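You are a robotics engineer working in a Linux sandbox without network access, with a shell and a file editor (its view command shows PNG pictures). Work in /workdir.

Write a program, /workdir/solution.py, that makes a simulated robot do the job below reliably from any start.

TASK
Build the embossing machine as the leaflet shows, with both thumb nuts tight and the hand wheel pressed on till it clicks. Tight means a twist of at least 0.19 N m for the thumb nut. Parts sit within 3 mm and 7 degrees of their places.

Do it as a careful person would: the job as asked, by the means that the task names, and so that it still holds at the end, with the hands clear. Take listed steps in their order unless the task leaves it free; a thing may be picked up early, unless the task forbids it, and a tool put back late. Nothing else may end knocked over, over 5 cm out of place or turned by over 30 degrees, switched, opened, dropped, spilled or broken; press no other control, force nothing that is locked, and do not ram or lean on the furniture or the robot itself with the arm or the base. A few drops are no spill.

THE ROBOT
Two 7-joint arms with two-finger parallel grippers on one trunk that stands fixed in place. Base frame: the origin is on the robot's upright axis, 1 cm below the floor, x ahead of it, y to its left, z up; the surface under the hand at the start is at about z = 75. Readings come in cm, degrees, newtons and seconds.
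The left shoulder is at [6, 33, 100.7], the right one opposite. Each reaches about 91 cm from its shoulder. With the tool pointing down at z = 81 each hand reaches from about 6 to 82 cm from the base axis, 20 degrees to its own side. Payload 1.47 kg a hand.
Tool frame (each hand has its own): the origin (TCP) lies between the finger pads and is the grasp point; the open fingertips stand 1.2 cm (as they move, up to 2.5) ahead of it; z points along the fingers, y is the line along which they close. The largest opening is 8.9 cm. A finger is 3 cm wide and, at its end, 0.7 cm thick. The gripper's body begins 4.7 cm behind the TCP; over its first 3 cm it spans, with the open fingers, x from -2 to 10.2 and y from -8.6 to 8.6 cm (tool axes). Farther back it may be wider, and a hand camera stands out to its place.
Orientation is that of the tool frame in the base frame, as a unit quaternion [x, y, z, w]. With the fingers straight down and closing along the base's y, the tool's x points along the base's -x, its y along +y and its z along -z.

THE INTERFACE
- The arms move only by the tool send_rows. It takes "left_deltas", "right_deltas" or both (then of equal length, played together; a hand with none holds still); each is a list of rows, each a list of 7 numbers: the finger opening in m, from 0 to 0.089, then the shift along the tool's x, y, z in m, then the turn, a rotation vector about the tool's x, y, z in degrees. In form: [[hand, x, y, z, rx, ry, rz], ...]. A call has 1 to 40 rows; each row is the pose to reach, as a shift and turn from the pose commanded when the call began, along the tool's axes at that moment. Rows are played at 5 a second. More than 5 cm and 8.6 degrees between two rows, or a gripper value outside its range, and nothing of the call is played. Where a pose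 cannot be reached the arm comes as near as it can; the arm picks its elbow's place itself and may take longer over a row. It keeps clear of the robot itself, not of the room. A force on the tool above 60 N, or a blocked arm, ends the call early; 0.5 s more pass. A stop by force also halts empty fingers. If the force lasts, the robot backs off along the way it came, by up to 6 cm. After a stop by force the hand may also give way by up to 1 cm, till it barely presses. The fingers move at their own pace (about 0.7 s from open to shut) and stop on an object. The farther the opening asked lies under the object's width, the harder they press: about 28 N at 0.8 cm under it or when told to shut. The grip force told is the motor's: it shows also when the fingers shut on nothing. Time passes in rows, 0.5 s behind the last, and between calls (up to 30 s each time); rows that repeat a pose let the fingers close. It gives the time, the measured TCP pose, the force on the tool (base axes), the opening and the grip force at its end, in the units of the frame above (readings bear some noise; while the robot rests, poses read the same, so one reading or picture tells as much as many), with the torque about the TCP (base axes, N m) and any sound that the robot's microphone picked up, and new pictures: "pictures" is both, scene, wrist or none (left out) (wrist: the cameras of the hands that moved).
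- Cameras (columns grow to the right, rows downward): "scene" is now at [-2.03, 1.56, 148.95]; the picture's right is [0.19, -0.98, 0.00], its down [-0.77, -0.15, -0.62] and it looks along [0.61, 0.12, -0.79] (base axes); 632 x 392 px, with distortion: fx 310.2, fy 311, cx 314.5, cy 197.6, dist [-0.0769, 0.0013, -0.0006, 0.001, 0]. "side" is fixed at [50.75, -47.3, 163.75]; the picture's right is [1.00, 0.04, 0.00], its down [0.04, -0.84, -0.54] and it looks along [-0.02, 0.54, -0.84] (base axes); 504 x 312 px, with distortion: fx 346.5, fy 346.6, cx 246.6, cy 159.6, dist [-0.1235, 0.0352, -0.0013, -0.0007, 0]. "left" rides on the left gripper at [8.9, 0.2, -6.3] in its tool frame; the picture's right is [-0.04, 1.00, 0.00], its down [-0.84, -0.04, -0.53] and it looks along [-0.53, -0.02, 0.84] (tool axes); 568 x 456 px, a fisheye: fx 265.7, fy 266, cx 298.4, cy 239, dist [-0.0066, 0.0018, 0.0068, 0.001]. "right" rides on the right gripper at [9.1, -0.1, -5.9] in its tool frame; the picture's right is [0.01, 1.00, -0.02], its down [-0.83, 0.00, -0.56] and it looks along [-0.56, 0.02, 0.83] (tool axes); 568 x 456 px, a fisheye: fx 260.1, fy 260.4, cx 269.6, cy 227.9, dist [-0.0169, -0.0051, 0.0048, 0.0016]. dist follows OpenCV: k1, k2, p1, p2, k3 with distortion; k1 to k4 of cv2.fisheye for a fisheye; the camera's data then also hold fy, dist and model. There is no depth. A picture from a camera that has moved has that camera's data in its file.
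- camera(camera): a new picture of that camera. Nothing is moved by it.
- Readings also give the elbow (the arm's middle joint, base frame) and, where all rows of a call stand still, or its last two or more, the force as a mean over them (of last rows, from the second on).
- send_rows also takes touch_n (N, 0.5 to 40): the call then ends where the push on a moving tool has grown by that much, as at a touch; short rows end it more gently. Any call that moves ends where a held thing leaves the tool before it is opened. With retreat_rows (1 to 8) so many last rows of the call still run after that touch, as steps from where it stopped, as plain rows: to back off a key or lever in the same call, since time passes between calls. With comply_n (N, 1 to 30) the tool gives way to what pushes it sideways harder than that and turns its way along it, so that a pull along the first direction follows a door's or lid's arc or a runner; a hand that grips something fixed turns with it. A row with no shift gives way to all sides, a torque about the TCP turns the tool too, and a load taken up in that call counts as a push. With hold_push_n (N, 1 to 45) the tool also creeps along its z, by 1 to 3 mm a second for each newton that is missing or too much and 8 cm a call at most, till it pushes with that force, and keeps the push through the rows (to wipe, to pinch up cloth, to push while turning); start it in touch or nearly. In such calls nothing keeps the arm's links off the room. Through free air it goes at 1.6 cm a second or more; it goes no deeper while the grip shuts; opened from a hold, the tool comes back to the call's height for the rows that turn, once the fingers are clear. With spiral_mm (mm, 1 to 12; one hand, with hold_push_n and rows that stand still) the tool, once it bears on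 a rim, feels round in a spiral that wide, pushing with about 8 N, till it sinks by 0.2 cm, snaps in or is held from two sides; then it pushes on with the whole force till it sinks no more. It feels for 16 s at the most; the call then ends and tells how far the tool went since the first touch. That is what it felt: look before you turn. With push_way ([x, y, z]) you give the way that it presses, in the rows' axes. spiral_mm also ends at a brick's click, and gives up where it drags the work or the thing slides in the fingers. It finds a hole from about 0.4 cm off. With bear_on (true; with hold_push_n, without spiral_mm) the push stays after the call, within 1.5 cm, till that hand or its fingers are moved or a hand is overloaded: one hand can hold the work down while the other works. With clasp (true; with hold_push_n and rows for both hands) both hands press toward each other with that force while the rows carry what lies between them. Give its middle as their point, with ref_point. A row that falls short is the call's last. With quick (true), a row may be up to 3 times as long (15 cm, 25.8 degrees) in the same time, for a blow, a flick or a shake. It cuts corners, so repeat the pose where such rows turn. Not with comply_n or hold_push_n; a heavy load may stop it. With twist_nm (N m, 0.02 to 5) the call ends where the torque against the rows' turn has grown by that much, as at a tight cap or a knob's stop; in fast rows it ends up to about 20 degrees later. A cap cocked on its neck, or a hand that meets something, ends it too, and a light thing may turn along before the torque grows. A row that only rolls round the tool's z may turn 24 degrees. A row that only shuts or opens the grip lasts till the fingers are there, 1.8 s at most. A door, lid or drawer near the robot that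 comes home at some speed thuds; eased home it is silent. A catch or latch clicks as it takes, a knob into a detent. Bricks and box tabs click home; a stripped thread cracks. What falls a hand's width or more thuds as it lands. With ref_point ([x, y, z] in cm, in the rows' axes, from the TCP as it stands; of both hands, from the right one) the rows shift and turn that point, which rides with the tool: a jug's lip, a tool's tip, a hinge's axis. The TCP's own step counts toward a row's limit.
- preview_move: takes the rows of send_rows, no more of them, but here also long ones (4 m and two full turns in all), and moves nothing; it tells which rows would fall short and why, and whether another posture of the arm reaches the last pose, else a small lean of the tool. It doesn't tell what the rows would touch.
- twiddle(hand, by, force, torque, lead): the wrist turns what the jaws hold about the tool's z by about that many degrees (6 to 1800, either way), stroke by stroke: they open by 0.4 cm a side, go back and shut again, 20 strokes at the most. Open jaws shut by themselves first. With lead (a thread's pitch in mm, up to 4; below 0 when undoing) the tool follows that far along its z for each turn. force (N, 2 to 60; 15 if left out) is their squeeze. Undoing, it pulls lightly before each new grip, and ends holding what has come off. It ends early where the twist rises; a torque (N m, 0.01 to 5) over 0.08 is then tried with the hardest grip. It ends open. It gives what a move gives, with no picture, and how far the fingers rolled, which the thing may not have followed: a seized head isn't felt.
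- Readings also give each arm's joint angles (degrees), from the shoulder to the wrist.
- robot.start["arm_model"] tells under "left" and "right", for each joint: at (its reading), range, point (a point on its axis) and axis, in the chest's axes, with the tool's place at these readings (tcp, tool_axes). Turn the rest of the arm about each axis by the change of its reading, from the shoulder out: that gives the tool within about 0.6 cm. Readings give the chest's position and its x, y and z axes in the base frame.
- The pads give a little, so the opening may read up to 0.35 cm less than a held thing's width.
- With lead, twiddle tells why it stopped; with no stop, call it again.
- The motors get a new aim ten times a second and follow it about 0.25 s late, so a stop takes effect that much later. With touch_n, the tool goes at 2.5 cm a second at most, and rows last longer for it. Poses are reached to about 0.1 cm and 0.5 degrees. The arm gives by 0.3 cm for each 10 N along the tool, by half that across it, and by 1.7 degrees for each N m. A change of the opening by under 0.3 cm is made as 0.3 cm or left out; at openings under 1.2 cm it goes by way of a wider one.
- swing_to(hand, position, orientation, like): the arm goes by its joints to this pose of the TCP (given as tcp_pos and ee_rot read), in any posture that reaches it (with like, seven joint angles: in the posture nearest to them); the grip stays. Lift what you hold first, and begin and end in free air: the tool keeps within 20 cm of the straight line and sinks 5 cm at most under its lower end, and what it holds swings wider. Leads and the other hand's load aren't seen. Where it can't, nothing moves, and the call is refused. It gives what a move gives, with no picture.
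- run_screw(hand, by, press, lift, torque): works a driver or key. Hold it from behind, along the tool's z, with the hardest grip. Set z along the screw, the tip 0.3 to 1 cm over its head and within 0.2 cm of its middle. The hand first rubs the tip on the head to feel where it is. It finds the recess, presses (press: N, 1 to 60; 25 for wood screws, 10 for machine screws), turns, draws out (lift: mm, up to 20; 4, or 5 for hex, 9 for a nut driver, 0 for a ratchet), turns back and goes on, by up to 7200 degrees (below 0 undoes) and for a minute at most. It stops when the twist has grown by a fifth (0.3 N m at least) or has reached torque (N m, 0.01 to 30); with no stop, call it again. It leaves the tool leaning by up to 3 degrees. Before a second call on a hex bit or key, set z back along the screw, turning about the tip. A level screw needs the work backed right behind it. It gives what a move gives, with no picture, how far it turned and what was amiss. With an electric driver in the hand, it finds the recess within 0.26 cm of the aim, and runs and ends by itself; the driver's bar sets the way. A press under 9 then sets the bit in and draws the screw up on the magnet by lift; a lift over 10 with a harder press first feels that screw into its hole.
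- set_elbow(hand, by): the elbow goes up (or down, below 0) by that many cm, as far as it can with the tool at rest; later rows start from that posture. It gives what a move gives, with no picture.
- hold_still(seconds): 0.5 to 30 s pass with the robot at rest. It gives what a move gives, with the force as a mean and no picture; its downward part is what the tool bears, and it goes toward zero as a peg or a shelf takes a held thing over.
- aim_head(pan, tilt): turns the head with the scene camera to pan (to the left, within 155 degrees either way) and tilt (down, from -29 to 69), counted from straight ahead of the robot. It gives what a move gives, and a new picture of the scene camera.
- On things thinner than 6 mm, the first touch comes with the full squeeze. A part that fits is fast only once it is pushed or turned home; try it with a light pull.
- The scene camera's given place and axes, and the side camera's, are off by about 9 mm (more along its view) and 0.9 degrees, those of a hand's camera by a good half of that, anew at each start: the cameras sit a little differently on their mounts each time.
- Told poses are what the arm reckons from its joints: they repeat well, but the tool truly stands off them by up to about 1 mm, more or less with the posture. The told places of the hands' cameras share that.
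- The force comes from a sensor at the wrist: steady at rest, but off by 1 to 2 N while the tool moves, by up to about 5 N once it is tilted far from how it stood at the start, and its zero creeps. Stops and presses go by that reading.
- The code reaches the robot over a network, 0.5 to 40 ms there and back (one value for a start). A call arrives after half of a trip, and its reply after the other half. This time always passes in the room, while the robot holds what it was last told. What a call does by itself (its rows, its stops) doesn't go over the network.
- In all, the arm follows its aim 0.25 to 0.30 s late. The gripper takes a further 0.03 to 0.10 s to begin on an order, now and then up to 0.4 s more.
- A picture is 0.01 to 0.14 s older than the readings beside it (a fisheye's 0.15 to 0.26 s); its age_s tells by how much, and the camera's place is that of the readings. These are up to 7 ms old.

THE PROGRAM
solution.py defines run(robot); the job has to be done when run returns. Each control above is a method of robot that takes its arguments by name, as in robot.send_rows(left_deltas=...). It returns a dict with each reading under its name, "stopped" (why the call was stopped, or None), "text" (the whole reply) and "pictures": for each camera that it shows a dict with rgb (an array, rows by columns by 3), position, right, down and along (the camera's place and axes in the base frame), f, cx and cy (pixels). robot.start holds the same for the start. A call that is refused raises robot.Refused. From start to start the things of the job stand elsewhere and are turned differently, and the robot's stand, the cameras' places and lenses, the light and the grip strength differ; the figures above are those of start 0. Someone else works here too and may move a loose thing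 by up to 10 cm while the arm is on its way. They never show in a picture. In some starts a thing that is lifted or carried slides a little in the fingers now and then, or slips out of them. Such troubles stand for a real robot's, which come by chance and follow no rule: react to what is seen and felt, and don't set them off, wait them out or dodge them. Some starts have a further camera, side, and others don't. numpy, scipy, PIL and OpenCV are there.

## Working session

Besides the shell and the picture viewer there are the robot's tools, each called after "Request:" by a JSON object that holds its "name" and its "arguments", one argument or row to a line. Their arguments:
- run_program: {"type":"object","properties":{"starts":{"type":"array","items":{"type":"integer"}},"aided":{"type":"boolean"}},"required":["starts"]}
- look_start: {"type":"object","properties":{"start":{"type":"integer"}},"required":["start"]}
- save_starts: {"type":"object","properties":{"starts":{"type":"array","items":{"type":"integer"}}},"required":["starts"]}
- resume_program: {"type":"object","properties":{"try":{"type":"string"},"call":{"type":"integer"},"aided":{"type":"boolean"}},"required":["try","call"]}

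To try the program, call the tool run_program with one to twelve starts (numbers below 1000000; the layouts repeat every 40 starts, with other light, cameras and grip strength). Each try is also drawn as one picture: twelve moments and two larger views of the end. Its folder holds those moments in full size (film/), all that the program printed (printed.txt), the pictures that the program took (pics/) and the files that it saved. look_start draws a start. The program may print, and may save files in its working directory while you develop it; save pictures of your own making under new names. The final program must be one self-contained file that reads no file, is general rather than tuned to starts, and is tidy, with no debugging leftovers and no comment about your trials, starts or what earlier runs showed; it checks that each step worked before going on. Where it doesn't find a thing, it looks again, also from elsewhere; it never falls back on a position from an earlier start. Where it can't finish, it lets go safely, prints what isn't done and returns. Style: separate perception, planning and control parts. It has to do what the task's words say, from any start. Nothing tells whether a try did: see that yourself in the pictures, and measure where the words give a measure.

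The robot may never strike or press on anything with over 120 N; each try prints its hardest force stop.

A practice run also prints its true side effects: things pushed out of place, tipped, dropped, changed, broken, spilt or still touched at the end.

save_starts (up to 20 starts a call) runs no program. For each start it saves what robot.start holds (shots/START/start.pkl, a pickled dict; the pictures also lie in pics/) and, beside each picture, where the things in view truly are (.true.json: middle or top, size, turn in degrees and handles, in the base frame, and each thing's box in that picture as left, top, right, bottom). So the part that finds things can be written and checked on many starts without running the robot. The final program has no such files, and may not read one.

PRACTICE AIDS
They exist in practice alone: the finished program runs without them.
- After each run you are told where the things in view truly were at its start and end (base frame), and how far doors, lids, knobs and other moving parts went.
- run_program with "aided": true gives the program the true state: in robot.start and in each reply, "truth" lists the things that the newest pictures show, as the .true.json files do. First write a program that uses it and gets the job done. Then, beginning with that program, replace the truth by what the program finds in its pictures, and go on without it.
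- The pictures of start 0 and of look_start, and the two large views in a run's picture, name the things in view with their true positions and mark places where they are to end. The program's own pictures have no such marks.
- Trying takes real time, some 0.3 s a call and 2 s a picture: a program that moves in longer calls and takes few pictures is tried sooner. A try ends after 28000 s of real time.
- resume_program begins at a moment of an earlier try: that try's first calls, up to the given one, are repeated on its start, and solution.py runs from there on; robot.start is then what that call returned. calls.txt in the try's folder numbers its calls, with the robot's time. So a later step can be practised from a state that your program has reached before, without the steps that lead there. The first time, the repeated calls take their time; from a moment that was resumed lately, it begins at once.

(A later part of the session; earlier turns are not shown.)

```bash
cd /workdir && cat src/i_job.py
```

```text
# =====================================================================================================
# Control: taking parts and putting them down
# =====================================================================================================

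TOUCH, PUSH, PULL = 4.0, 6.0, 12.0
HEAVIEST_ROLLER, HEAVIEST_FITTING = 4.2, 2.4


class Handler:
    """Takes loose parts, puts them down, and slides the frame."""

    def __init__(self, bench):
        self.bench, self.world = bench, bench.world
        self.planner = Planner(self.world, {side: arm.reach for side, arm in bench.arms.items()})
        self.taken_from = None

    def sight_frame(self, views):
        """Fits the frame to the views anew. Returns whether they show it near its known place."""
        frame, support = refit_frame(self.world, views, self.world.frame.pose)
        note('frame', round(support, 2), to_step(inv(self.world.frame.pose) @ frame.pose), off_truth(frame))
        if support > FRAME_SEEN:
            self.world.frame = frame
        return support > FRAME_SEEN

    def find_frame(self, arm):
        world = self.world
        frame, support = find_moved_frame(world, self.bench.views_of(arm, world.frame.middle, (24, 24), 25, 14.0))
        note('frame wide', round(support, 2), to_step(inv(world.frame.pose) @ frame.pose), off_truth(frame))
        if support < 0.8 * FRAME_SEEN:
            raise Trouble("the frame is not to be seen")
        world.frame = frame

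    def sight(self, arm, part, views, refit=refit_part):
        """The part as the views show it. One that is no longer there is looked for later."""
        world = self.world
        if part is world.frame:
            if not self.sight_frame(views):
                self.find_frame(arm)
            if gap(part.pose, world.frame.pose)[0] > 1:
                raise Trouble("the frame has been moved")
            return world.frame
        world.loose.remove(part)
        seen, merit = refit(part, views, world)
        latest = best_fit([seen], views[-1:], LEVEL, (2,), world.things())[1]
        note('sight', part.kind, round(merit, 2), round(latest, 2), to_step(inv(part.pose) @ seen.pose), off_truth(seen))
        if merit < 0.8 * PART_SEEN or latest < 0.3 * PART_SEEN:
            self.bench.lose(part.kind, part.middle)
            raise Trouble(f"the {part.kind} is not where it was")
        world.loose.append(seen)
        return seen

    def inspect(self, arm, part):
        """The part seen from close by, and the views of it."""
        views = self.bench.views_of(arm, part.middle, [14 + part.radius] * 2, 25)
        return self.sight(arm, part, views, review_part), views

    def close_on(self, arm, part, plan, views):
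        """Brings the open fingers round the part and shuts them. Returns the part as last seen, and the free hand's force."""
        tool = part.pose @ plan.grasp.hold
        arm.grip = plan.opening
        self.bench.go(arm, [backed_off(tool, part), tool])
        part = self.sight(arm, part, views + [arm.look()])
        tool = part.pose @ plan.grasp.hold
        if gap(arm.pose, backed_off(tool, part))[0] > 2:
            self.bench.go(arm, [backed_off(tool, part), tool])
        idle = arm.force
        for pace in (0.4, 0.15):
            if not arm.follow([backed_off(tool, part), tool @ shift(z=-0.3)], pace=pace, touch_n=TOUCH, rest=2)["stopped"]:
                arm.move(tool, pace=0.15, touch_n=TOUCH, rest=2)
            if gap(arm.pose, tool)[0] < 0.3 or norm(arm.force - idle) > TOUCH / 2:
                break
        self.world.failed_grips.append(tool)
        if gap(arm.pose, tool)[0] > 0.3:
            arm.move(backed_off(arm.pose, part), pace=1.0)
            raise Trouble(f"the fingers met something on their way to the {part.kind}")
        if not arm.shut_on(plan.grasp.width):
            self.let_go(arm, part, plan.opening)
            raise Trouble(f"the fingers missed the {part.kind}")
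        self.world.failed_grips.pop()
        return part, idle

    def pick(self, part, plan, views):
        arm = self.bench.arms[plan.side]
        part, idle = self.close_on(arm, part, plan, views)
        self.world.loose.remove(part)
        self.taken_from = part.middle
        arm.load = part.at(inv(plan.grasp.carried))
        arm.load_width = arm.opening - SPAN_PER_DEGREE * gap(plan.grasp.hold, plan.grasp.carried)[1]
        way = [pose @ inv(part.pose) @ arm.pose for pose in way_out(part)]
        start, stopped = arm.pose, arm.follow(way, pace=0.5, touch_n=PULL, rest=2)["stopped"]
        self.check_hold(arm)
        note('weight', part.kind, round((idle - arm.force)[2], 2))
        if stopped or (idle - arm.force)[2] > (HEAVIEST_ROLLER if part.kind.endswith("roller") else HEAVIEST_FITTING):
            arm.move(start, pace=0.3, touch_n=PULL, rest=1)
            self.world.failed_grips.append(start)
            self.world.loose.append(arm.held)
            self.let_go(arm, part, plan.opening)
            raise Trouble(f"the {part.kind} is caught")
        return arm

    def holds(self, arm):
        """Whether the hand still has a load. One that it has lost is looked for later."""
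        if arm.load and arm.opening < arm.load_width - 0.4:
            self.bench.lose(arm.load.kind, arm.pose[:3, 3], self.taken_from)
            arm.load = None
        return arm.load is not None

    def check_hold(self, arm):
        if not self.holds(arm):
            raise Trouble("the part slipped out of the fingers")

    def sight_load(self, arm):
        """Sees how the part sits in the fingers. Returns the view, and whether it shows the part."""
        self.check_hold(arm)
        view = arm.look()
        load, support = refit_load(arm.load, [view], self.world.things())
        note('load', round(support, 2), to_step(inv(arm.load.pose) @ load.pose), off_truth(load.at(arm.pose @ load.pose)))
        if support > LOAD_SEEN:
            arm.load = load
            view.riders[-1] = arm.held
        return view, support > LOAD_SEEN

    def let_go(self, arm, part, opening=None):
        arm.set_grip(opening or arm.opening + 0.8)
        arm.load = None
        arm.move(backed_off(arm.pose, part), pace=0.7, rest=1)

    def put_down(self, arm, goal):
        tool = goal @ inv(arm.load.pose)
        self.bench.go(arm, [shift(z=2.0) @ tool, tool])
        self.sight_load(arm)
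        if gap(tool, goal @ inv(arm.load.pose))[1] < 15:
            tool = goal @ inv(arm.load.pose)
        arm.follow([shift(z=1.0) @ tool, shift(z=-0.8) @ tool], pace=0.15, touch_n=TOUCH)
        part = laid_flat(arm.held, arm.load.at(goal).probes[:, 2].min())
        self.world.loose.append(part)
        self.let_go(arm, part)

    def free_hands(self):
        """Puts down what the hands still hold: on a free spot, or else on what is right below."""
        for arm in self.bench.arms.values():
            if self.holds(arm):
                goal = self.planner.aside(arm.side, arm.held, inv(arm.load.pose), arm.load_width)
                if goal is not None:
                    self.put_down(arm, goal)
                else:
                    arm.move(shift(z=self.world.table - arm.pose[2, 3]) @ arm.pose, pace=0.3, touch_n=TOUCH)
                    self.world.loose.append(arm.held)
                    self.let_go(arm, arm.held)

    def fetch(self, seat):
        """Takes a part for the seat in a grasp in which it can go in. Returns the arm, and the part's place."""
        bench, planner = self.bench, self.planner
        for _ in range(5):
            bench.search(seat.kind)
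            part, plan = planner.next_part(seat)
            part, views = self.inspect(bench.arms[plan.side] if plan else bench.nearest_arm(part.middle), part)
            if plan := planner.to_seat(part, seat):
                return self.pick(part, plan, views), seat.poses[plan.goal]
            move = None
            if planner.can_take(part):
                move = planner.to_better_place(part, seat)
            elif other := planner.in_the_way(part):
                shunned, (part, views) = part.middle, self.inspect(bench.nearest_arm(other.middle), other)
                move = planner.to_spots(part, planner.free_spots(part, shunned))
            if not move:
                break
            self.put_down(self.pick(part, move[0], views), move[1])
        raise Trouble(f"there is no way to take the {seat.name} to its place")

    def slide_frame(self, goal):
        world, plan = self.world, self.planner.frame_slide(goal)
        if plan:
            arm = self.bench.arms[plan.side]
            frame = self.close_on(arm, world.frame, plan, [])[0]
            hold = inv(frame.pose) @ arm.pose
            relief = shift(z=0.1 * (norm(hold[:2, 3]) < 3))
            arm.follow([relief @ between(frame.pose, goal, share) @ hold for share in np.linspace(0, 1, 11)] + [goal @ hold],
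                       pace=0.6, spin=2.5, rest=2)
            reached = arm.pose @ inv(hold)
            world.frame = frame.at(shift(*reached[:2, 3], world.table) @ turn("z", heading(reached)))
            self.let_go(arm, frame, plan.opening)
            if not self.sight_frame(self.bench.views_of(arm, world.frame.middle, [20], 30)):
                self.find_frame(arm)


# =====================================================================================================
# Control: fitting the parts
# =====================================================================================================

# Twists of a nut, in N m: when it meets the bridge, when it is safely over the 0.19 asked for, and the one aimed at.
SNUG, TIGHT, WELL_TIGHT = 0.12, 0.23, 0.32
HOLD_DOWN, HARDEST_PRESS = (9.0, 12.0, 15.0), 50.0
LIKELY, SURELY = 0.25, 0.4
IN_SEAT, ON_STUD = 0.45, 1.2


def nudges(kind):
    """The shifts and the turn by which a part is tried aside, the likeliest first. A platform's place is least sure."""
    steps = grid(0.48, 0.12, (0, -1.5, 1.5))[::-1]
    weights = (1.0, 0.55, 0.09) if kind == "platform" else (1.0, 1.05, 1.0)
    return steps[np.argsort(norm(steps * weights, axis=1), kind="stable")[:21]]


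class Builder(Handler):
    """Fits the parts, one after the other."""

    def __init__(self, bench):
        super().__init__(bench)
        self.open_seats = leaflet_seats(self.world.scale)
        self.tried_place, self.felt, self.cramped = None, False, False

    def station_frame(self, seat):
        """Slides the frame to where the arms reach the seat; up to the last nut one place serves for all."""
        count = max(1, sum(other.kind not in ("platform", "wheel") for other in self.open_seats))
        due, later = self.open_seats[:count], self.open_seats[count:]
        if seat.kind in ("long roller", "wheel") or self.planner.station_cost(self.world.frame.pose[None], [seat])[0] > 2.0:
            goal = self.planner.station(due, later)
            if goal is not None:
                self.slide_frame(goal)

    def tool_for(self, arm, place, offset=(0, 0, 0)):
        """The tool's pose that brings its load to a place in the frame."""
        return self.world.frame.pose @ shift(*offset) @ place @ inv(arm.load.pose)

    def shortfall(self, arm, place):
        """Where the held part is against its place, in the frame's axes."""
        return (inv(self.world.frame.pose) @ arm.held.pose)[:3, 3] - place[:3, 3]

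    def line_up(self, arm, seat, place):
        """Carries the part to the start of its way in, and corrects its pose by the hand's camera."""
        views, known, searched = [], self.world.frame, False
        for looks in range(8):
            hover, home = self.tool_for(arm, place, seat.way[0]), self.tool_for(arm, place)
            if self.planner.room(home, arm.load_width, self.world.things()) < -0.1:
                raise Trouble("the part has shifted too far in the fingers")
            distance, angle = gap(arm.pose, hover)
            if distance > 7 or angle > 25 or not looks:
                self.bench.go(arm, [shift(z=2.5 if arm.reach.slack(shift(z=2.5) @ hover) > 1 else 0.5) @ hover, hover, home])
            else:
                arm.move(hover, pace=1.0, rest=2)
                if distance < 0.1 + 0.03 * looks and angle < 1.2 + 0.2 * looks:
                    return
            view, load_seen = self.sight_load(arm)
            if looks and not load_seen:
                raise Trouble("the part is not seen in the fingers")
            # A platform hides most of the frame, so what was seen of it before counts as well.
            views = (views[-1:] if seat.kind == "platform" else []) + [view]
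            if not self.sight_frame(views) and not searched:
                views, searched = [], True
                self.find_frame(arm)
            if seat.kind == "platform" and np.less(gap(known.pose, self.world.frame.pose), (0.4, 2.5)).all():
                self.world.frame = known.at(between(known.pose, self.world.frame.pose, 0.5))
        raise Trouble("the part can't be lined up")

    def lower(self, arm, seat, place):
        """Lowers the part until it bears; where it catches on the way, tries again a little aside."""
        way = np.vstack([seat.way, (0, 0, -0.5)])
        height, leeway = way[0, 2], self.world.scale * (1.0 if seat.kind == "nut" else 0.33)
        for x, y, yaw in nudges(seat.kind):
            if x or y or yaw:
                arm.move(shift(z=0.4) @ arm.pose, pace=0.3, rest=1)
                height = self.shortfall(arm, place)[2]
            here = [np.interp(-height, -way[:, 2], column) for column in way.T]
            offsets = np.vstack([here, way[way[:, 2] < height]]) + (x, y, 0)
            start, *onward = (self.tool_for(arm, place @ turn("z", yaw), offset) for offset in offsets)
            arm.move(start, pace=0.2, rest=2)
            arm.follow(onward, pace=0.18, touch_n=PUSH, rest=1)
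            note('lower', f'({x:g}, {y:g}' + (f', {yaw:g})' if yaw else ')'), self.shortfall(arm, place))
            self.check_hold(arm)
            if self.shortfall(arm, place)[2] < leeway:
                return True
        self.withdraw(arm, seat, place)
        return False

    def withdraw(self, arm, seat, place):
        """Draws a part that did not go in straight back."""
        outward = np.eye(3)[seat.way[0].argmax()]
        distance = (seat.way[0] - self.shortfall(arm, place)) @ outward
        if arm.move(shift(*self.world.frame.pose[:3, :3] @ outward * distance) @ arm.pose, pace=0.4, touch_n=PULL, rest=1)["stopped"]:
            self.check_hold(arm)
            self.let_go(arm, arm.held)
            raise Trouble(f"the {seat.name} does not come out again")

    # ----- the thumb nuts

    def past_handle(self, arm):
        """How far, within half a turn, the fingers at the nut have rolled past the bridge's handle."""
        x, y = self.world.frame.pose[:2, :2] @ (STUD - HANDLE)
        return (np.degrees(np.arctan2(y, x)) - heading(arm.pose) - 90) % 180

    def grip_nut(self, arm, flats, latest):
        """Winds the wrist back above the nut and grips two flats, with the fingers at most so far past the handle.

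        Returns what the twist read before the fingers shut.
        """
        nut = self.world.fitted[-1]
        width, yaw = NUT_WIDTH * nut.scale, heading(arm.pose) + wrap(flats - heading(arm.pose), NUT_FLAT)
        above = shift(*nut.pose[:3, 3]) @ shift(z=1.02 + finger_tip(width) + 1.7) @ turn("z", yaw + 180) @ TOOL_DOWN
        arm.grip = width + 0.7
        arm.move(above, pace=0.9, rest=1)
        backs = arm.roll_left(-1) // NUT_FLAT * NUT_FLAT - NUT_FLAT * np.arange(4)
        back = next(back for back in backs if 42 <= (self.past_handle(arm) - back) % 180 <= latest)
        arm.roll(-back, 22)
        above, idle = above @ turn("z", -back), arm.twist
        arm.follow([above, shift(z=-1.7) @ above], pace=0.4, touch_n=TOUCH, rest=2)
        idle = (idle + arm.twist) / 2
        if above[2, 3] - arm.pose[2, 3] < 1.4 or not arm.shut_on(width):
            raise Trouble("the fingers missed the nut")
        return idle

    @staticmethod
    def leave_nut(arm):
        arm.set_grip(arm.opening + 0.35)
        arm.move(shift(z=1.7) @ arm.pose, pace=0.9, rest=1)

    def follow_frame(self, arm):
        """Sees from above the nut whether the frame has turned along with it."""
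        if not self.sight_frame(views := [arm.look()]):
            frame, support = find_moved_frame(self.world, views)
            if support > FRAME_SEEN:
                self.world.frame = frame

    def run_down(self, arm, flats):
        """Turns the nut stroke by stroke until a light twist stops the wrist."""
        for _ in range(70 if self.cramped else 25):
            self.grip_nut(arm, flats, 88 if self.cramped else 138)
            start, past = arm.pose, self.past_handle(arm)
            ends = [end for end in range(135, 450, NUT_FLAT) if end % 180 and end - past < arm.roll_left(1)]
            reply = arm.roll(ends[0 if self.cramped else -1] - past, 18, hold_push_n=3.0, twist_nm=SNUG)
            stopped = "torque" in (reply["stopped"] or "") and start[2, 3] - arm.pose[2, 3] < 0.6
            note('stroke', round(past), round(self.past_handle(arm)), to_step(inv(start) @ arm.pose)[:3], arm.joints[[2, 6]], arm.opening, arm.force, stopped)
            self.leave_nut(arm)
            if stopped:
                return
        raise Trouble("the nut does not come down")

    def twist_on(self, arm, push):
        """Turns the nut on in small steps while the twist grows, pressing down so that the frame does not turn along.

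        Returns the greatest twist that two steps in a row have shown.
        """
        idle = self.grip_nut(arm, heading(arm.pose), 88)
        height, twists, held = arm.pose[2, 3], [0.0], [0.0]
        while self.past_handle(arm) < 132 and max(held) < WELL_TIGHT and (max(held) < SNUG or len(held) - np.argmax(held) < 6):
            arm.roll(2.5, 2.5, wait=0 if twists[1:] else 4, hold_push_n=push)
            if height - arm.pose[2, 3] > 0.6:
                break
            twists.append(arm.twist - idle)
            held.append(np.mean(twists[-2:]))
        note('twist', push, round(idle, 2), np.array(twists[1:]), round(self.past_handle(arm)), round(height - arm.pose[2, 3], 2), arm.opening)
        self.leave_nut(arm)
        self.follow_frame(arm)
        return max(held)

    def turn_down(self, arm):
        """Runs the nut down and tightens it.

        If it then proves loose, the fingers had met the bridge's handle, and from then on they keep beside it.
        """
        flats = heading(self.world.fitted[-1].pose)
        for _ in range(3):
            self.run_down(arm, flats)
            self.follow_frame(arm)
            twist = 0.0
            for push, enough in zip(HOLD_DOWN, np.linspace(WELL_TIGHT, TIGHT, len(HOLD_DOWN))):
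                twist = max(twist, self.twist_on(arm, push))
                if twist >= enough:
                    print(f"The nut is tightened to {twist:.2f} N m.")
                    return
                if twist < SNUG:
                    self.cramped = True
                    break
            flats = heading(arm.pose)
        raise Trouble("the nut does not tighten")

    def fasten(self, seat):
        """Screws down the nut that sits on its stud."""
        world, nut = self.world, self.world.fitted[-1]
        tools = [shift(z=5.5) @ nut.pose @ turn("z", yaw) @ TOOL_DOWN for yaw in range(0, 360, NUT_FLAT)]

        def effort(arm, tool):
            return arm.reach.posture([tool, shift(z=-2.0) @ tool])[1] + np.dot(gap(arm.pose, tool), (0.05, 0.01))

        arm, tool = min(itertools.product(self.bench.arms.values(), tools), key=lambda pair: effort(*pair))
        arm.grip = opening = NUT_WIDTH * nut.scale + 0.7
        self.bench.go(arm, [tool, shift(z=-2.0) @ tool])
        try:
            self.turn_down(arm)
        finally:
            arm.set_grip(opening)
            arm.move(shift(z=tool[2, 3] + 1.0 - arm.pose[2, 3]) @ arm.pose, pace=0.7, rest=1)
        self.tried_place = shift(*seat.poses[0][:3, 3]) @ turn("z", heading(arm.pose) - heading(world.frame.pose))

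    # ----- the hand wheel

    def slide_on(self, arm, seat, place):
        """Slides the wheel onto its shaft as far as its catch."""
        for y, z, _ in nudges(seat.kind):
            depth = min(self.shortfall(arm, place)[0] + 0.4, seat.way[0, 0])
            arm.move(self.tool_for(arm, place, (depth, y, z)), pace=0.2, rest=2)
            arm.move(self.tool_for(arm, place, (-0.6, y, z)), pace=0.1, touch_n=PUSH, rest=1)
            note('slide on', f'({y:g}, {z:g})', self.shortfall(arm, place))
            self.check_hold(arm)
            if self.shortfall(arm, place)[0] < 0.8:
                return True
        return False

    def squeeze(self, arm, brace):
        """Presses both hands toward each other along the shaft until the wheel clicks, and eases off again."""
        def step(distance):
            link.call("send_rows", **{
                f"{hand.side}_deltas": hand.rows([shift(*sense * share * distance * along) @ hand.pose for share in (0.5, 1, 1, 1)])
                for hand, sense in ((arm, -1), (brace, 1))})

        link, along, steps = self.bench.link, self.world.frame.pose[:3, 0], 0
        idle = arm.force @ along
        while not link.clicked and steps < 25 and arm.force @ along - idle < HARDEST_PRESS:
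            step(0.1)
            steps += 1
            note('squeeze', arm.force @ self.world.frame.pose[:3, :3], carry(inv(self.world.frame.pose), [arm.held.pose[:3, 3], brace.pose[:3, 3]]).ravel(), link.reply.get("heard"))
        for _ in range(steps):
            if arm.force @ along - idle > 2.0:
                step(-0.1)
        return link.clicked

    def press_on(self, arm, seat, place):
        """Presses the wheel onto the lower roller's shaft, while the other hand backs the shaft's far end."""
        bench, brace, scale = self.bench, self.bench.other(arm), self.world.scale
        clear, close = (self.world.frame.pose @ bracing(scale, distance) for distance in (1.5, 0.15))
        brace.grip = SHUT
        bench.parked.discard(brace)
        bench.travel(brace, [clear, close])
        brace.move(close, pace=0.15, touch_n=3.0, rest=1)
        bench.link.clicked = False
        clicked = self.slide_on(arm, seat, place) and self.squeeze(arm, brace)
        brace.move(clear @ inv(close) @ brace.pose, pace=0.5)
        if not clicked:
            self.withdraw(arm, seat, place)
        return clicked

    # ----- one step of the leaflet

    def insert(self, arm, seat, place):
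        if seat.kind == "wheel":
            return self.press_on(arm, seat, place)
        return self.lower(arm, seat, place)

    def fit(self, seat):
        """Brings a part into its seat and lets go of it."""
        self.station_frame(seat)
        arm, place = self.fetch(seat)
        self.tried_place, self.felt = place, False
        for _ in range(2):
            self.line_up(arm, seat, place)
            checkpoint(self, seat.name + ' hover', arm.side, place)
            if self.insert(arm, seat, place):
                self.felt = True
                self.let_go(arm, arm.held)
                return
        raise Trouble(f"the {seat.name} does not go in")

    def sits(self, seat, leeway):
        """Looks whether a part sits in the seat, and takes note of it. One that was felt to go in may show less clearly."""
        bench, world = self.bench, self.world
        world.built.pop(seat.name, None)
        part = Body(seat.kind, self.tried_place, world.scale)
        target, way_in = carry(world.frame.pose, part.middle), np.diag(seat.way[0])[seat.way[0].argmax()]
        arm = min(bench.arms.values(), key=lambda hand: norm(hand.pose[:3, 3] - target))
        views = [arm.look()] if self.felt and norm(arm.pose[:3, 3] - target) < 10 else []
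        for thorough in ((False, True) if views else (True,)):
            if thorough:
                views += bench.views_of(arm, target, [14 + part.radius] * 2, 30)
            if not self.sight_frame(views) and thorough:
                self.find_frame(arm)
            due = part.at(world.frame.pose @ part.pose)
            seen, merit = find_seated(due, world.frame.pose[:3, :3] @ way_in, views, [world.frame] + world.fitted)
            note('sits', round(merit, 2), (seen.middle - due.middle) @ world.frame.pose[:3, :3], to_step(inv(due.pose) @ seen.pose)[3:], off_truth(due))
            if merit > (LIKELY if self.felt else SURELY):
                world.loose = [other for other in world.loose if not overlap(seen, other)]
                if norm(seen.middle - due.middle) < leeway and tilt(inv(due.pose) @ seen.pose) < (8 if part.radius < 3 else 5):
                    world.built[seat.name] = part
                    return True
                if thorough:
                    world.loose.append(seen)
        if self.felt:
            bench.lose(seat.kind, target)
        return False

    def complete(self, seat):
        """Does one step of the leaflet, going on from wherever an earlier attempt ended."""
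        checkpoint(self, seat.name)
        self.free_hands()
        leeway = ON_STUD if seat.kind == "nut" else IN_SEAT
        unpressed = seat.kind == "wheel" and not self.felt
        if self.tried_place is None or not self.sits(seat, 0.0 if unpressed else leeway):
            self.fit(seat)
            if not self.sits(seat, leeway):
                raise Trouble("the part is not seen in its seat")
        if seat.kind == "nut":
            self.fasten(seat)
            if not self.sits(seat, IN_SEAT):
                raise Trouble("the nut is not seen down on the bridge")

    def draw_back(self):
        """Slides the machine away from the table's edge, if it stands too near it."""
        goal = self.planner.station([], [])
        if goal is not None:
            self.slide_frame(goal)

    def build(self):
        persist = self.bench.link.persist
        while self.open_seats and persist(self.open_seats[0].name, lambda: self.complete(self.open_seats[0]), 12):
            self.open_seats, self.tried_place = self.open_seats[1:], None
        persist("letting go", self.free_hands, 3)
        checkpoint(self, 'built')
        persist("drawing the machine back", self.draw_back, 2)


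def run(robot):
    bench, undone = Bench(robot), leaflet_seats(1.0)
    if bench.link.persist("looking at the table", bench.survey, 3):
        builder = Builder(bench)
        builder.build()
        undone = builder.open_seats
    for arm in bench.arms.values():
        bench.link.persist("clearing the hands", lambda: bench.park(arm), 3)
    print("Not done: " + ", ".join(seat.name for seat in undone) if undone else "The machine is built.")
```

```bash
cd /workdir && cat src/g_arm.py src/h_bench.py
```

```text
# =====================================================================================================
# Control: the arms
# =====================================================================================================

class Trouble(Exception):
    """A step did not go as it should."""


class Link:
    """The robot's controls, keeping the latest readings."""

    def __init__(self, robot):
        self.robot, self.reply, self.clicked = robot, robot.start, False

    def call(self, control, **arguments):
        try:
            reply = getattr(self.robot, control)(**arguments)
        except self.robot.Refused as refusal:
            raise Trouble(f"{control} was refused: {refusal}") from refusal
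        if "left_tcp_pos" in reply:
            self.reply = reply
        self.clicked |= any(sound in str(reply.get("heard")) for sound in ("snap", "click"))
        return reply

    def persist(self, title, step, attempts, seconds=900):
        """Tries a step until it goes without trouble, so often and so long at most. Returns whether it did."""
        deadline = self.reply["time"] + seconds
        for _ in range(attempts):
            try:
                step()
                return True
            except Trouble as trouble:
                note('TROUBLE', trouble)
                print(f"{title}: {trouble}")
            if self.reply["time"] > deadline:
                break
        return False


class Arm:
    """One arm with its gripper and camera."""

    def __init__(self, link, side):
        self.link, self.side = link, side
        chest = shift(*link.reply["chest position"])
        chest[:3, :3] = np.array(link.reply["chest axes"]).T
        self.reach = Reach(link.robot.start["arm_model"][side], chest)
        self.grip = min(self.opening, WIDE_OPEN)
        self.mount_error = np.eye(4)
        self.load, self.load_width = None, 0.0

    def reading(self, name):
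        return np.array(self.link.reply[f"{self.side}_{name}"], float)

    @property
    def pose(self):
        pose = shift(*self.reading("tcp_pos"))
        pose[:3, :3] = Rotation.from_quat(self.reading("ee_rot")).as_matrix()
        return pose

    @property
    def joints(self):
        return self.reading("joint angles")

    @property
    def opening(self):
        return float(self.reading("grip_width"))

    @property
    def force(self):
        return self.reading("mean force" if f"{self.side}_mean force" in self.link.reply else "contact_force")

    @property
    def twist(self):
        """The torque against a forward roll of the tool."""
        return -self.reading("ft_torque") @ self.pose[:3, 2]

    @property
    def held(self):
        """The load, which is kept in the tool's axes, at its place in the room."""
        return self.load.at(self.pose @ self.load.pose)

    def roll_left(self, sense):
        """How far the wrist can still roll about the tool's z, forward (1) or back (-1)."""
        return self.reach.limits[6, 1] - 18 - sense * self.reach.roll_sense * self.joints[6]

    def rows(self, poses):
        steps = [to_step(inv(self.pose) @ pose) for pose in poses]
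        return [[min(self.grip / 100, 0.089), *(step[:3] / 100).tolist(), *step[3:].tolist()] for step in steps]

    def send(self, poses, **options):
        return self.link.call("send_rows", **{f"{self.side}_deltas": self.rows(poses)}, **options)

    def follow(self, way, pace=3.0, spin=8.0, rest=0, **options):
        """Moves through the poses, at most so many cm and degrees a row, and rests for some rows."""
        poses = [self.pose]
        for goal in way:
            start, (distance, angle) = poses[-1], gap(poses[-1], goal)
            count = int(max(distance / pace, angle / spin)) + 1
            poses += [between(start, goal, (k + 1) / count) for k in range(count)]
        poses = poses[1:] + poses[-1:] * rest
        for first in range(0, len(poses), 40):
            distance, angle = gap(self.pose, poses[first])
            if distance > 4.9 or angle > max(spin, 8.0) + 0.5:
                break
            if self.send(poses[first:first + 40], **options)["stopped"]:
                break
        return self.link.reply

    def move(self, pose, **options):
        return self.follow([pose], **options)

    def roll(self, angle, spin, wait=0, **options):
        """Rolls about the tool's z by at most so many degrees a row, after waiting for some rows."""
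        angles = np.r_[np.zeros(wait), np.linspace(0, angle, int(np.ceil(abs(angle) / spin)) + 1)[1:], angle]
        return self.send([self.pose @ turn("z", angle) for angle in angles], **options)

        self.grip = float(np.clip(opening, 0.0, WIDE_OPEN))
        return self.send([self.pose] * 2)

    def shut_on(self, width):
        """Grips a thing of that width with the full force. Returns whether it is between the fingers."""
        self.set_grip(width - 1.4)
        return -0.5 < self.opening - width < 0.33

    def swing(self, pose, posture):
        return self.link.call("swing_to", hand=self.side, position=pose[:3, 3].tolist(), like=posture.tolist(),
                              orientation=Rotation.from_matrix(pose[:3, :3]).as_quat().tolist())

    def travel(self, pose, posture, room, lowest):
        """Goes through free air to the pose, and arrives in about that posture."""
        way = plan_way(self.reach, self.pose, self.joints, pose, posture, room, lowest)
        if way is None:
            raise Trouble(f"the {self.side} arm finds no free way")
        reply = self.follow(way, rest=2)
        distance, angle = gap(self.pose, pose)
        if not reply["stopped"] and (distance > 0.5 or angle > 2 or abs(self.joints - posture)[[2, 6]].max() > 15):
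            reply = self.swing(pose, posture)
        distance, angle = gap(self.pose, pose)
        if reply["stopped"] or distance > 1 or angle > 4:
            raise Trouble(f"the {self.side} arm did not arrive: {reply['stopped'] or 'it fell short'}")

    def look(self):
        """A picture of the hand's camera. It is older than its readings, so the arm comes to rest first."""
        self.link.call("hold_still", seconds=0.5)
        picture = self.link.call("camera", camera=self.side)["pictures"][self.side]
        view = View(picture, self.pose, self.opening, self.mount_error)
        view.riders += [self.held] if self.load else []
        return view


# =====================================================================================================
# Control: moving about the table and looking at it
# =====================================================================================================

TOLD_TABLE = 74.5
KIT = {"bridge": 1, "short roller": 2, "platform": 2, "wheel": 1, "block": 4, "nut": 2}


class Bench:
    """Both arms at the table, with what is known of it. One arm works while the other waits aside."""

    def __init__(self, robot):
        self.link = Link(robot)
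        self.arms = {side: Arm(self.link, side) for side in ("left", "right")}
        self.world, self.parked = None, set()
        self.trails, self.astray = {}, []

    def other(self, arm):
        return self.arms["left" if arm.side == "right" else "right"]

    def nearest_arm(self, point):
        return min(self.arms.values(), key=lambda arm: norm(point - arm.reach.shoulder))

    def room(self, arm, headroom=0.0):
        """The clearance of the hand and its load, as a function of its pose."""
        other, opening = self.other(arm), max(arm.grip, arm.opening)
        things = [hand_at(other.pose, other.opening)] + (self.world.things() if self.world else [])
        floor = headroom + (self.world.table if self.world else TOLD_TABLE)
        loads = [arm.load] if arm.load else []
        return lambda pose: clearance([hand_at(pose, opening)] + [load.at(pose @ load.pose) for load in loads], things, floor)

    def travel(self, arm, poses, headroom=0.0):
        """Goes to the first of the poses, in a posture from which the others can be reached."""
        posture, strain = arm.reach.posture(poses)
        if not np.isfinite(strain):
            posture, strain = arm.reach.posture(poses[:1])
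        if not np.isfinite(strain):
            raise Trouble(f"the {arm.side} arm does not reach")
        arm.travel(poses[0], posture, self.room(arm, headroom), (self.world.table if self.world else TOLD_TABLE) + 10)

    def park(self, arm):
        if arm not in self.parked:
            place = np.array([32, 42 * np.sign(arm.reach.shoulder[1]), 112])
            yaw = arm.reach.bearing(place) + 180 - arm.reach.roll_sense * np.clip(arm.joints[6], -120, 120)
            self.travel(arm, [shift(*place) @ turn("z", yaw) @ TOOL_DOWN], 0 if self.world else 13)
            self.parked.add(arm)

    def go(self, arm, poses, headroom=0.0):
        self.park(self.other(arm))
        self.parked.discard(arm)
        self.travel(arm, poses, headroom)

    def views_by(self, arm, target, distances, slant, headroom=4.0, earlier=()):
        """Pictures of the target from different sides, one for each distance from which the hand can look."""
        views = []
        for distance in distances:
            plan = plan_view(arm.reach, arm.joints, target, self.room(arm, headroom), distance,
                             [view.eye for view in list(earlier) + views], slant)
            if plan:
                self.go(arm, plan[:1], headroom)
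                views.append(arm.look())
        return views

    def views_of(self, arm, *request):
        """Such pictures by this hand, wide open, or else by the other."""
        for hand in (arm, self.other(arm)):
            if not hand.load:
                hand.grip = WIDE_OPEN
            if views := self.views_by(hand, *request):
                return views
        raise Trouble("the hands find no place to look from")

    def scene_view(self, pan):
        for arm in self.arms.values():
            self.park(arm)
        return View(self.link.call("aim_head", pan=float(pan), tilt=47.0)["pictures"]["scene"])

    def survey(self):
        """Finds the frame, the leaflet, the boards and the parts."""
        for pan in (0, 25, -25):
            scene = self.scene_view(pan)
            frame, merit = find_frame_roughly(scene, TOLD_TABLE)
            if merit > FRAME_SEEN:
                break
        else:
            raise Trouble("the frame is not to be seen")
        # Until the leaflet is found, the hands keep off the room behind the frame.
        world = self.world = World(frame, Body("leaflet", shift(23) @ shift(*frame.pose[:3, 3]) @ turn("z", -90)))
        frame_views = self.calibrate_hands()
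        for pan in np.degrees(np.arctan2(*world.frame.pose[1::-1, 3])) + np.array([0, 12, -12]):
            scene = self.scene_view(pan)
            align_scene(scene, world.frame)
            world.leaflet = find_leaflet([scene] + frame_views, world.frame)[0]
            boards, merit = find_boards(scene, world.frame)
            note('boards', round(merit, 2))
            if merit > BOARD_SEEN:
                world.boards, world.loose, world.edge = boards, [], find_table_edge(scene, boards + [world.frame])
                if self.survey_board(1) and self.survey_board(0):
                    return
        raise Trouble("the boards with the parts are not to be seen")

    def survey_board(self, n):
        """Looks at a board from close by and finds the parts round it. Returns whether the board is there."""
        world, board = self.world, self.world.boards[n]
        views = self.views_of(self.nearest_arm(board.middle), board.pose[:3, 3], (24, 24, 24), 18, 6.0)
        world.boards[n], merit = refit_board(board, views, [world.frame])
        note('board', round(merit, 2))
        if merit <= BOARD_SEEN:
            return False
        kinds = [kind for kind in KIT if (kind in ROLLER_BOARD_KINDS) == (board.kind == "roller board")]
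        for kind in kinds:
            self.register(kind, views, board.pose[:3, 3], 9 if kind == "short roller" else 20)
        for kind in filter(self.missing, kinds):
            self.look_round(kind, board.middle)
        return True

    def calibrate_hands(self):
        """Looks at the frame with both hands, which tells its place, the kit's scale and the cameras' mounts."""
        world, views_by_hand = self.world, []
        for arm in self.arms.values():
            views = []
            for distance, arm.grip in ((26, WIDE_OPEN), (18, 4.0), (22, WIDE_OPEN)):
                placed = bool(views or views_by_hand)
                views += self.views_by(arm, world.frame.pose[:3, 3] + (0, 0, 4), [distance], 30, 6 if placed else 12, views)
                if not views:
                    raise Trouble(f"the {arm.side} hand finds no place to look from")
                if not placed:
                    world.frame = self.frame_in(views)
            mount_error = mount_from_pads(views)
            for view in views:
                view.correct(mount_error)
            views_by_hand.append(views)
        frame, support = calibrate(self.frame_in(views_by_hand[0]), views_by_hand)
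        if support < 0.55:
            raise Trouble("the frame could not be measured")
        world.frame, world.table = frame, frame.pose[2, 3]
        for arm, views in zip(self.arms.values(), views_by_hand):
            arm.mount_error = views[0].mount_error
        return sum(views_by_hand, [])

    def frame_in(self, views):
        guesses = spun("frame", self.world.frame.pose[:3, 3], 1.0, range(-180, 0, 5))
        return best_few(sweep(guesses, views, grid(12, 0.5, (-1.5, -0.5, 0.5)), 0.7))[0]

    def missing(self, kind):
        kind = search_kind(kind)
        return KIT[kind] - sum(search_kind(part.kind) == kind for part in self.world.loose + self.world.fitted)

    def register(self, kind, views, centre, extent):
        """Takes note of the missing parts of a kind that the views show round the centre."""
        world, count = self.world, self.missing(kind)
        fits = find_parts(search_kind(kind), RESTS[kind][:1], count, views, centre, extent, world)
        if len(RESTS[kind]) > 1 and sum(merit > PART_SEEN * (1.4 if part.radius < 3 else 1) for part, merit in fits) < count:
            fits = find_parts(kind, RESTS[kind], count, views, centre, extent, world)
        note('found', kind, [(round(float(m), 2), round(tilt(b.pose)), b.middle.round(1).tolist()) for b, m in fits])
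        found = [body for body, merit in fits if merit > PART_SEEN]
        if kind.endswith("roller") and found and not any(part.kind == "long roller" for part in world.things()):
            longest, merit = ranked((roller, shaft_end_merit(roller, views, world.things())) for roller in found)[0]
            if merit > 0.2 or len(found) == count:
                found[found.index(longest)] = Body("long roller", longest.pose, longest.scale)
        world.loose += found

    def lose(self, kind, *places):
        """Takes note that a part has gone astray near these places."""
        self.trails[kind] = list(places) + self.trails.get(kind, [])[:4]
        self.astray += [(kind, place) for place in places]

    def look_round(self, kind, place):
        place = np.r_[place[:2], self.world.table]
        try:
            self.register(kind, self.views_of(self.nearest_arm(place), place, (22, 22, 22), 25, 6.0), place, 15)
        except Trouble as trouble:
            print(f"looking for the {kind}: {trouble}")

    def search(self, kind):
        """Looks for the parts that went astray; then, until one of this kind is known, all over the table."""
        world = self.world
        while self.astray:
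            lost, place = self.astray.pop(0)
            if self.missing(lost):
                self.look_round(lost, place)
        places = self.trails.get(kind, []) + [world.boards[kind not in ROLLER_BOARD_KINDS].middle, world.frame.middle]
        further = [place for place in places[0] + grid(90, 18) + (9, 9, 0)
                   if world.inside_edge(place) > -4 and norm((place - self.nearest_arm(place).reach.shoulder)[:2]) < 80]
        for place in places + sorted(further, key=lambda place: norm(place - places[0]))[:10]:
            if not any(part.kind == kind for part in world.loose):
                self.look_round(kind, place)
        if not any(part.kind == kind for part in world.loose):
            raise Trouble(f"no {kind} is to be seen")
```

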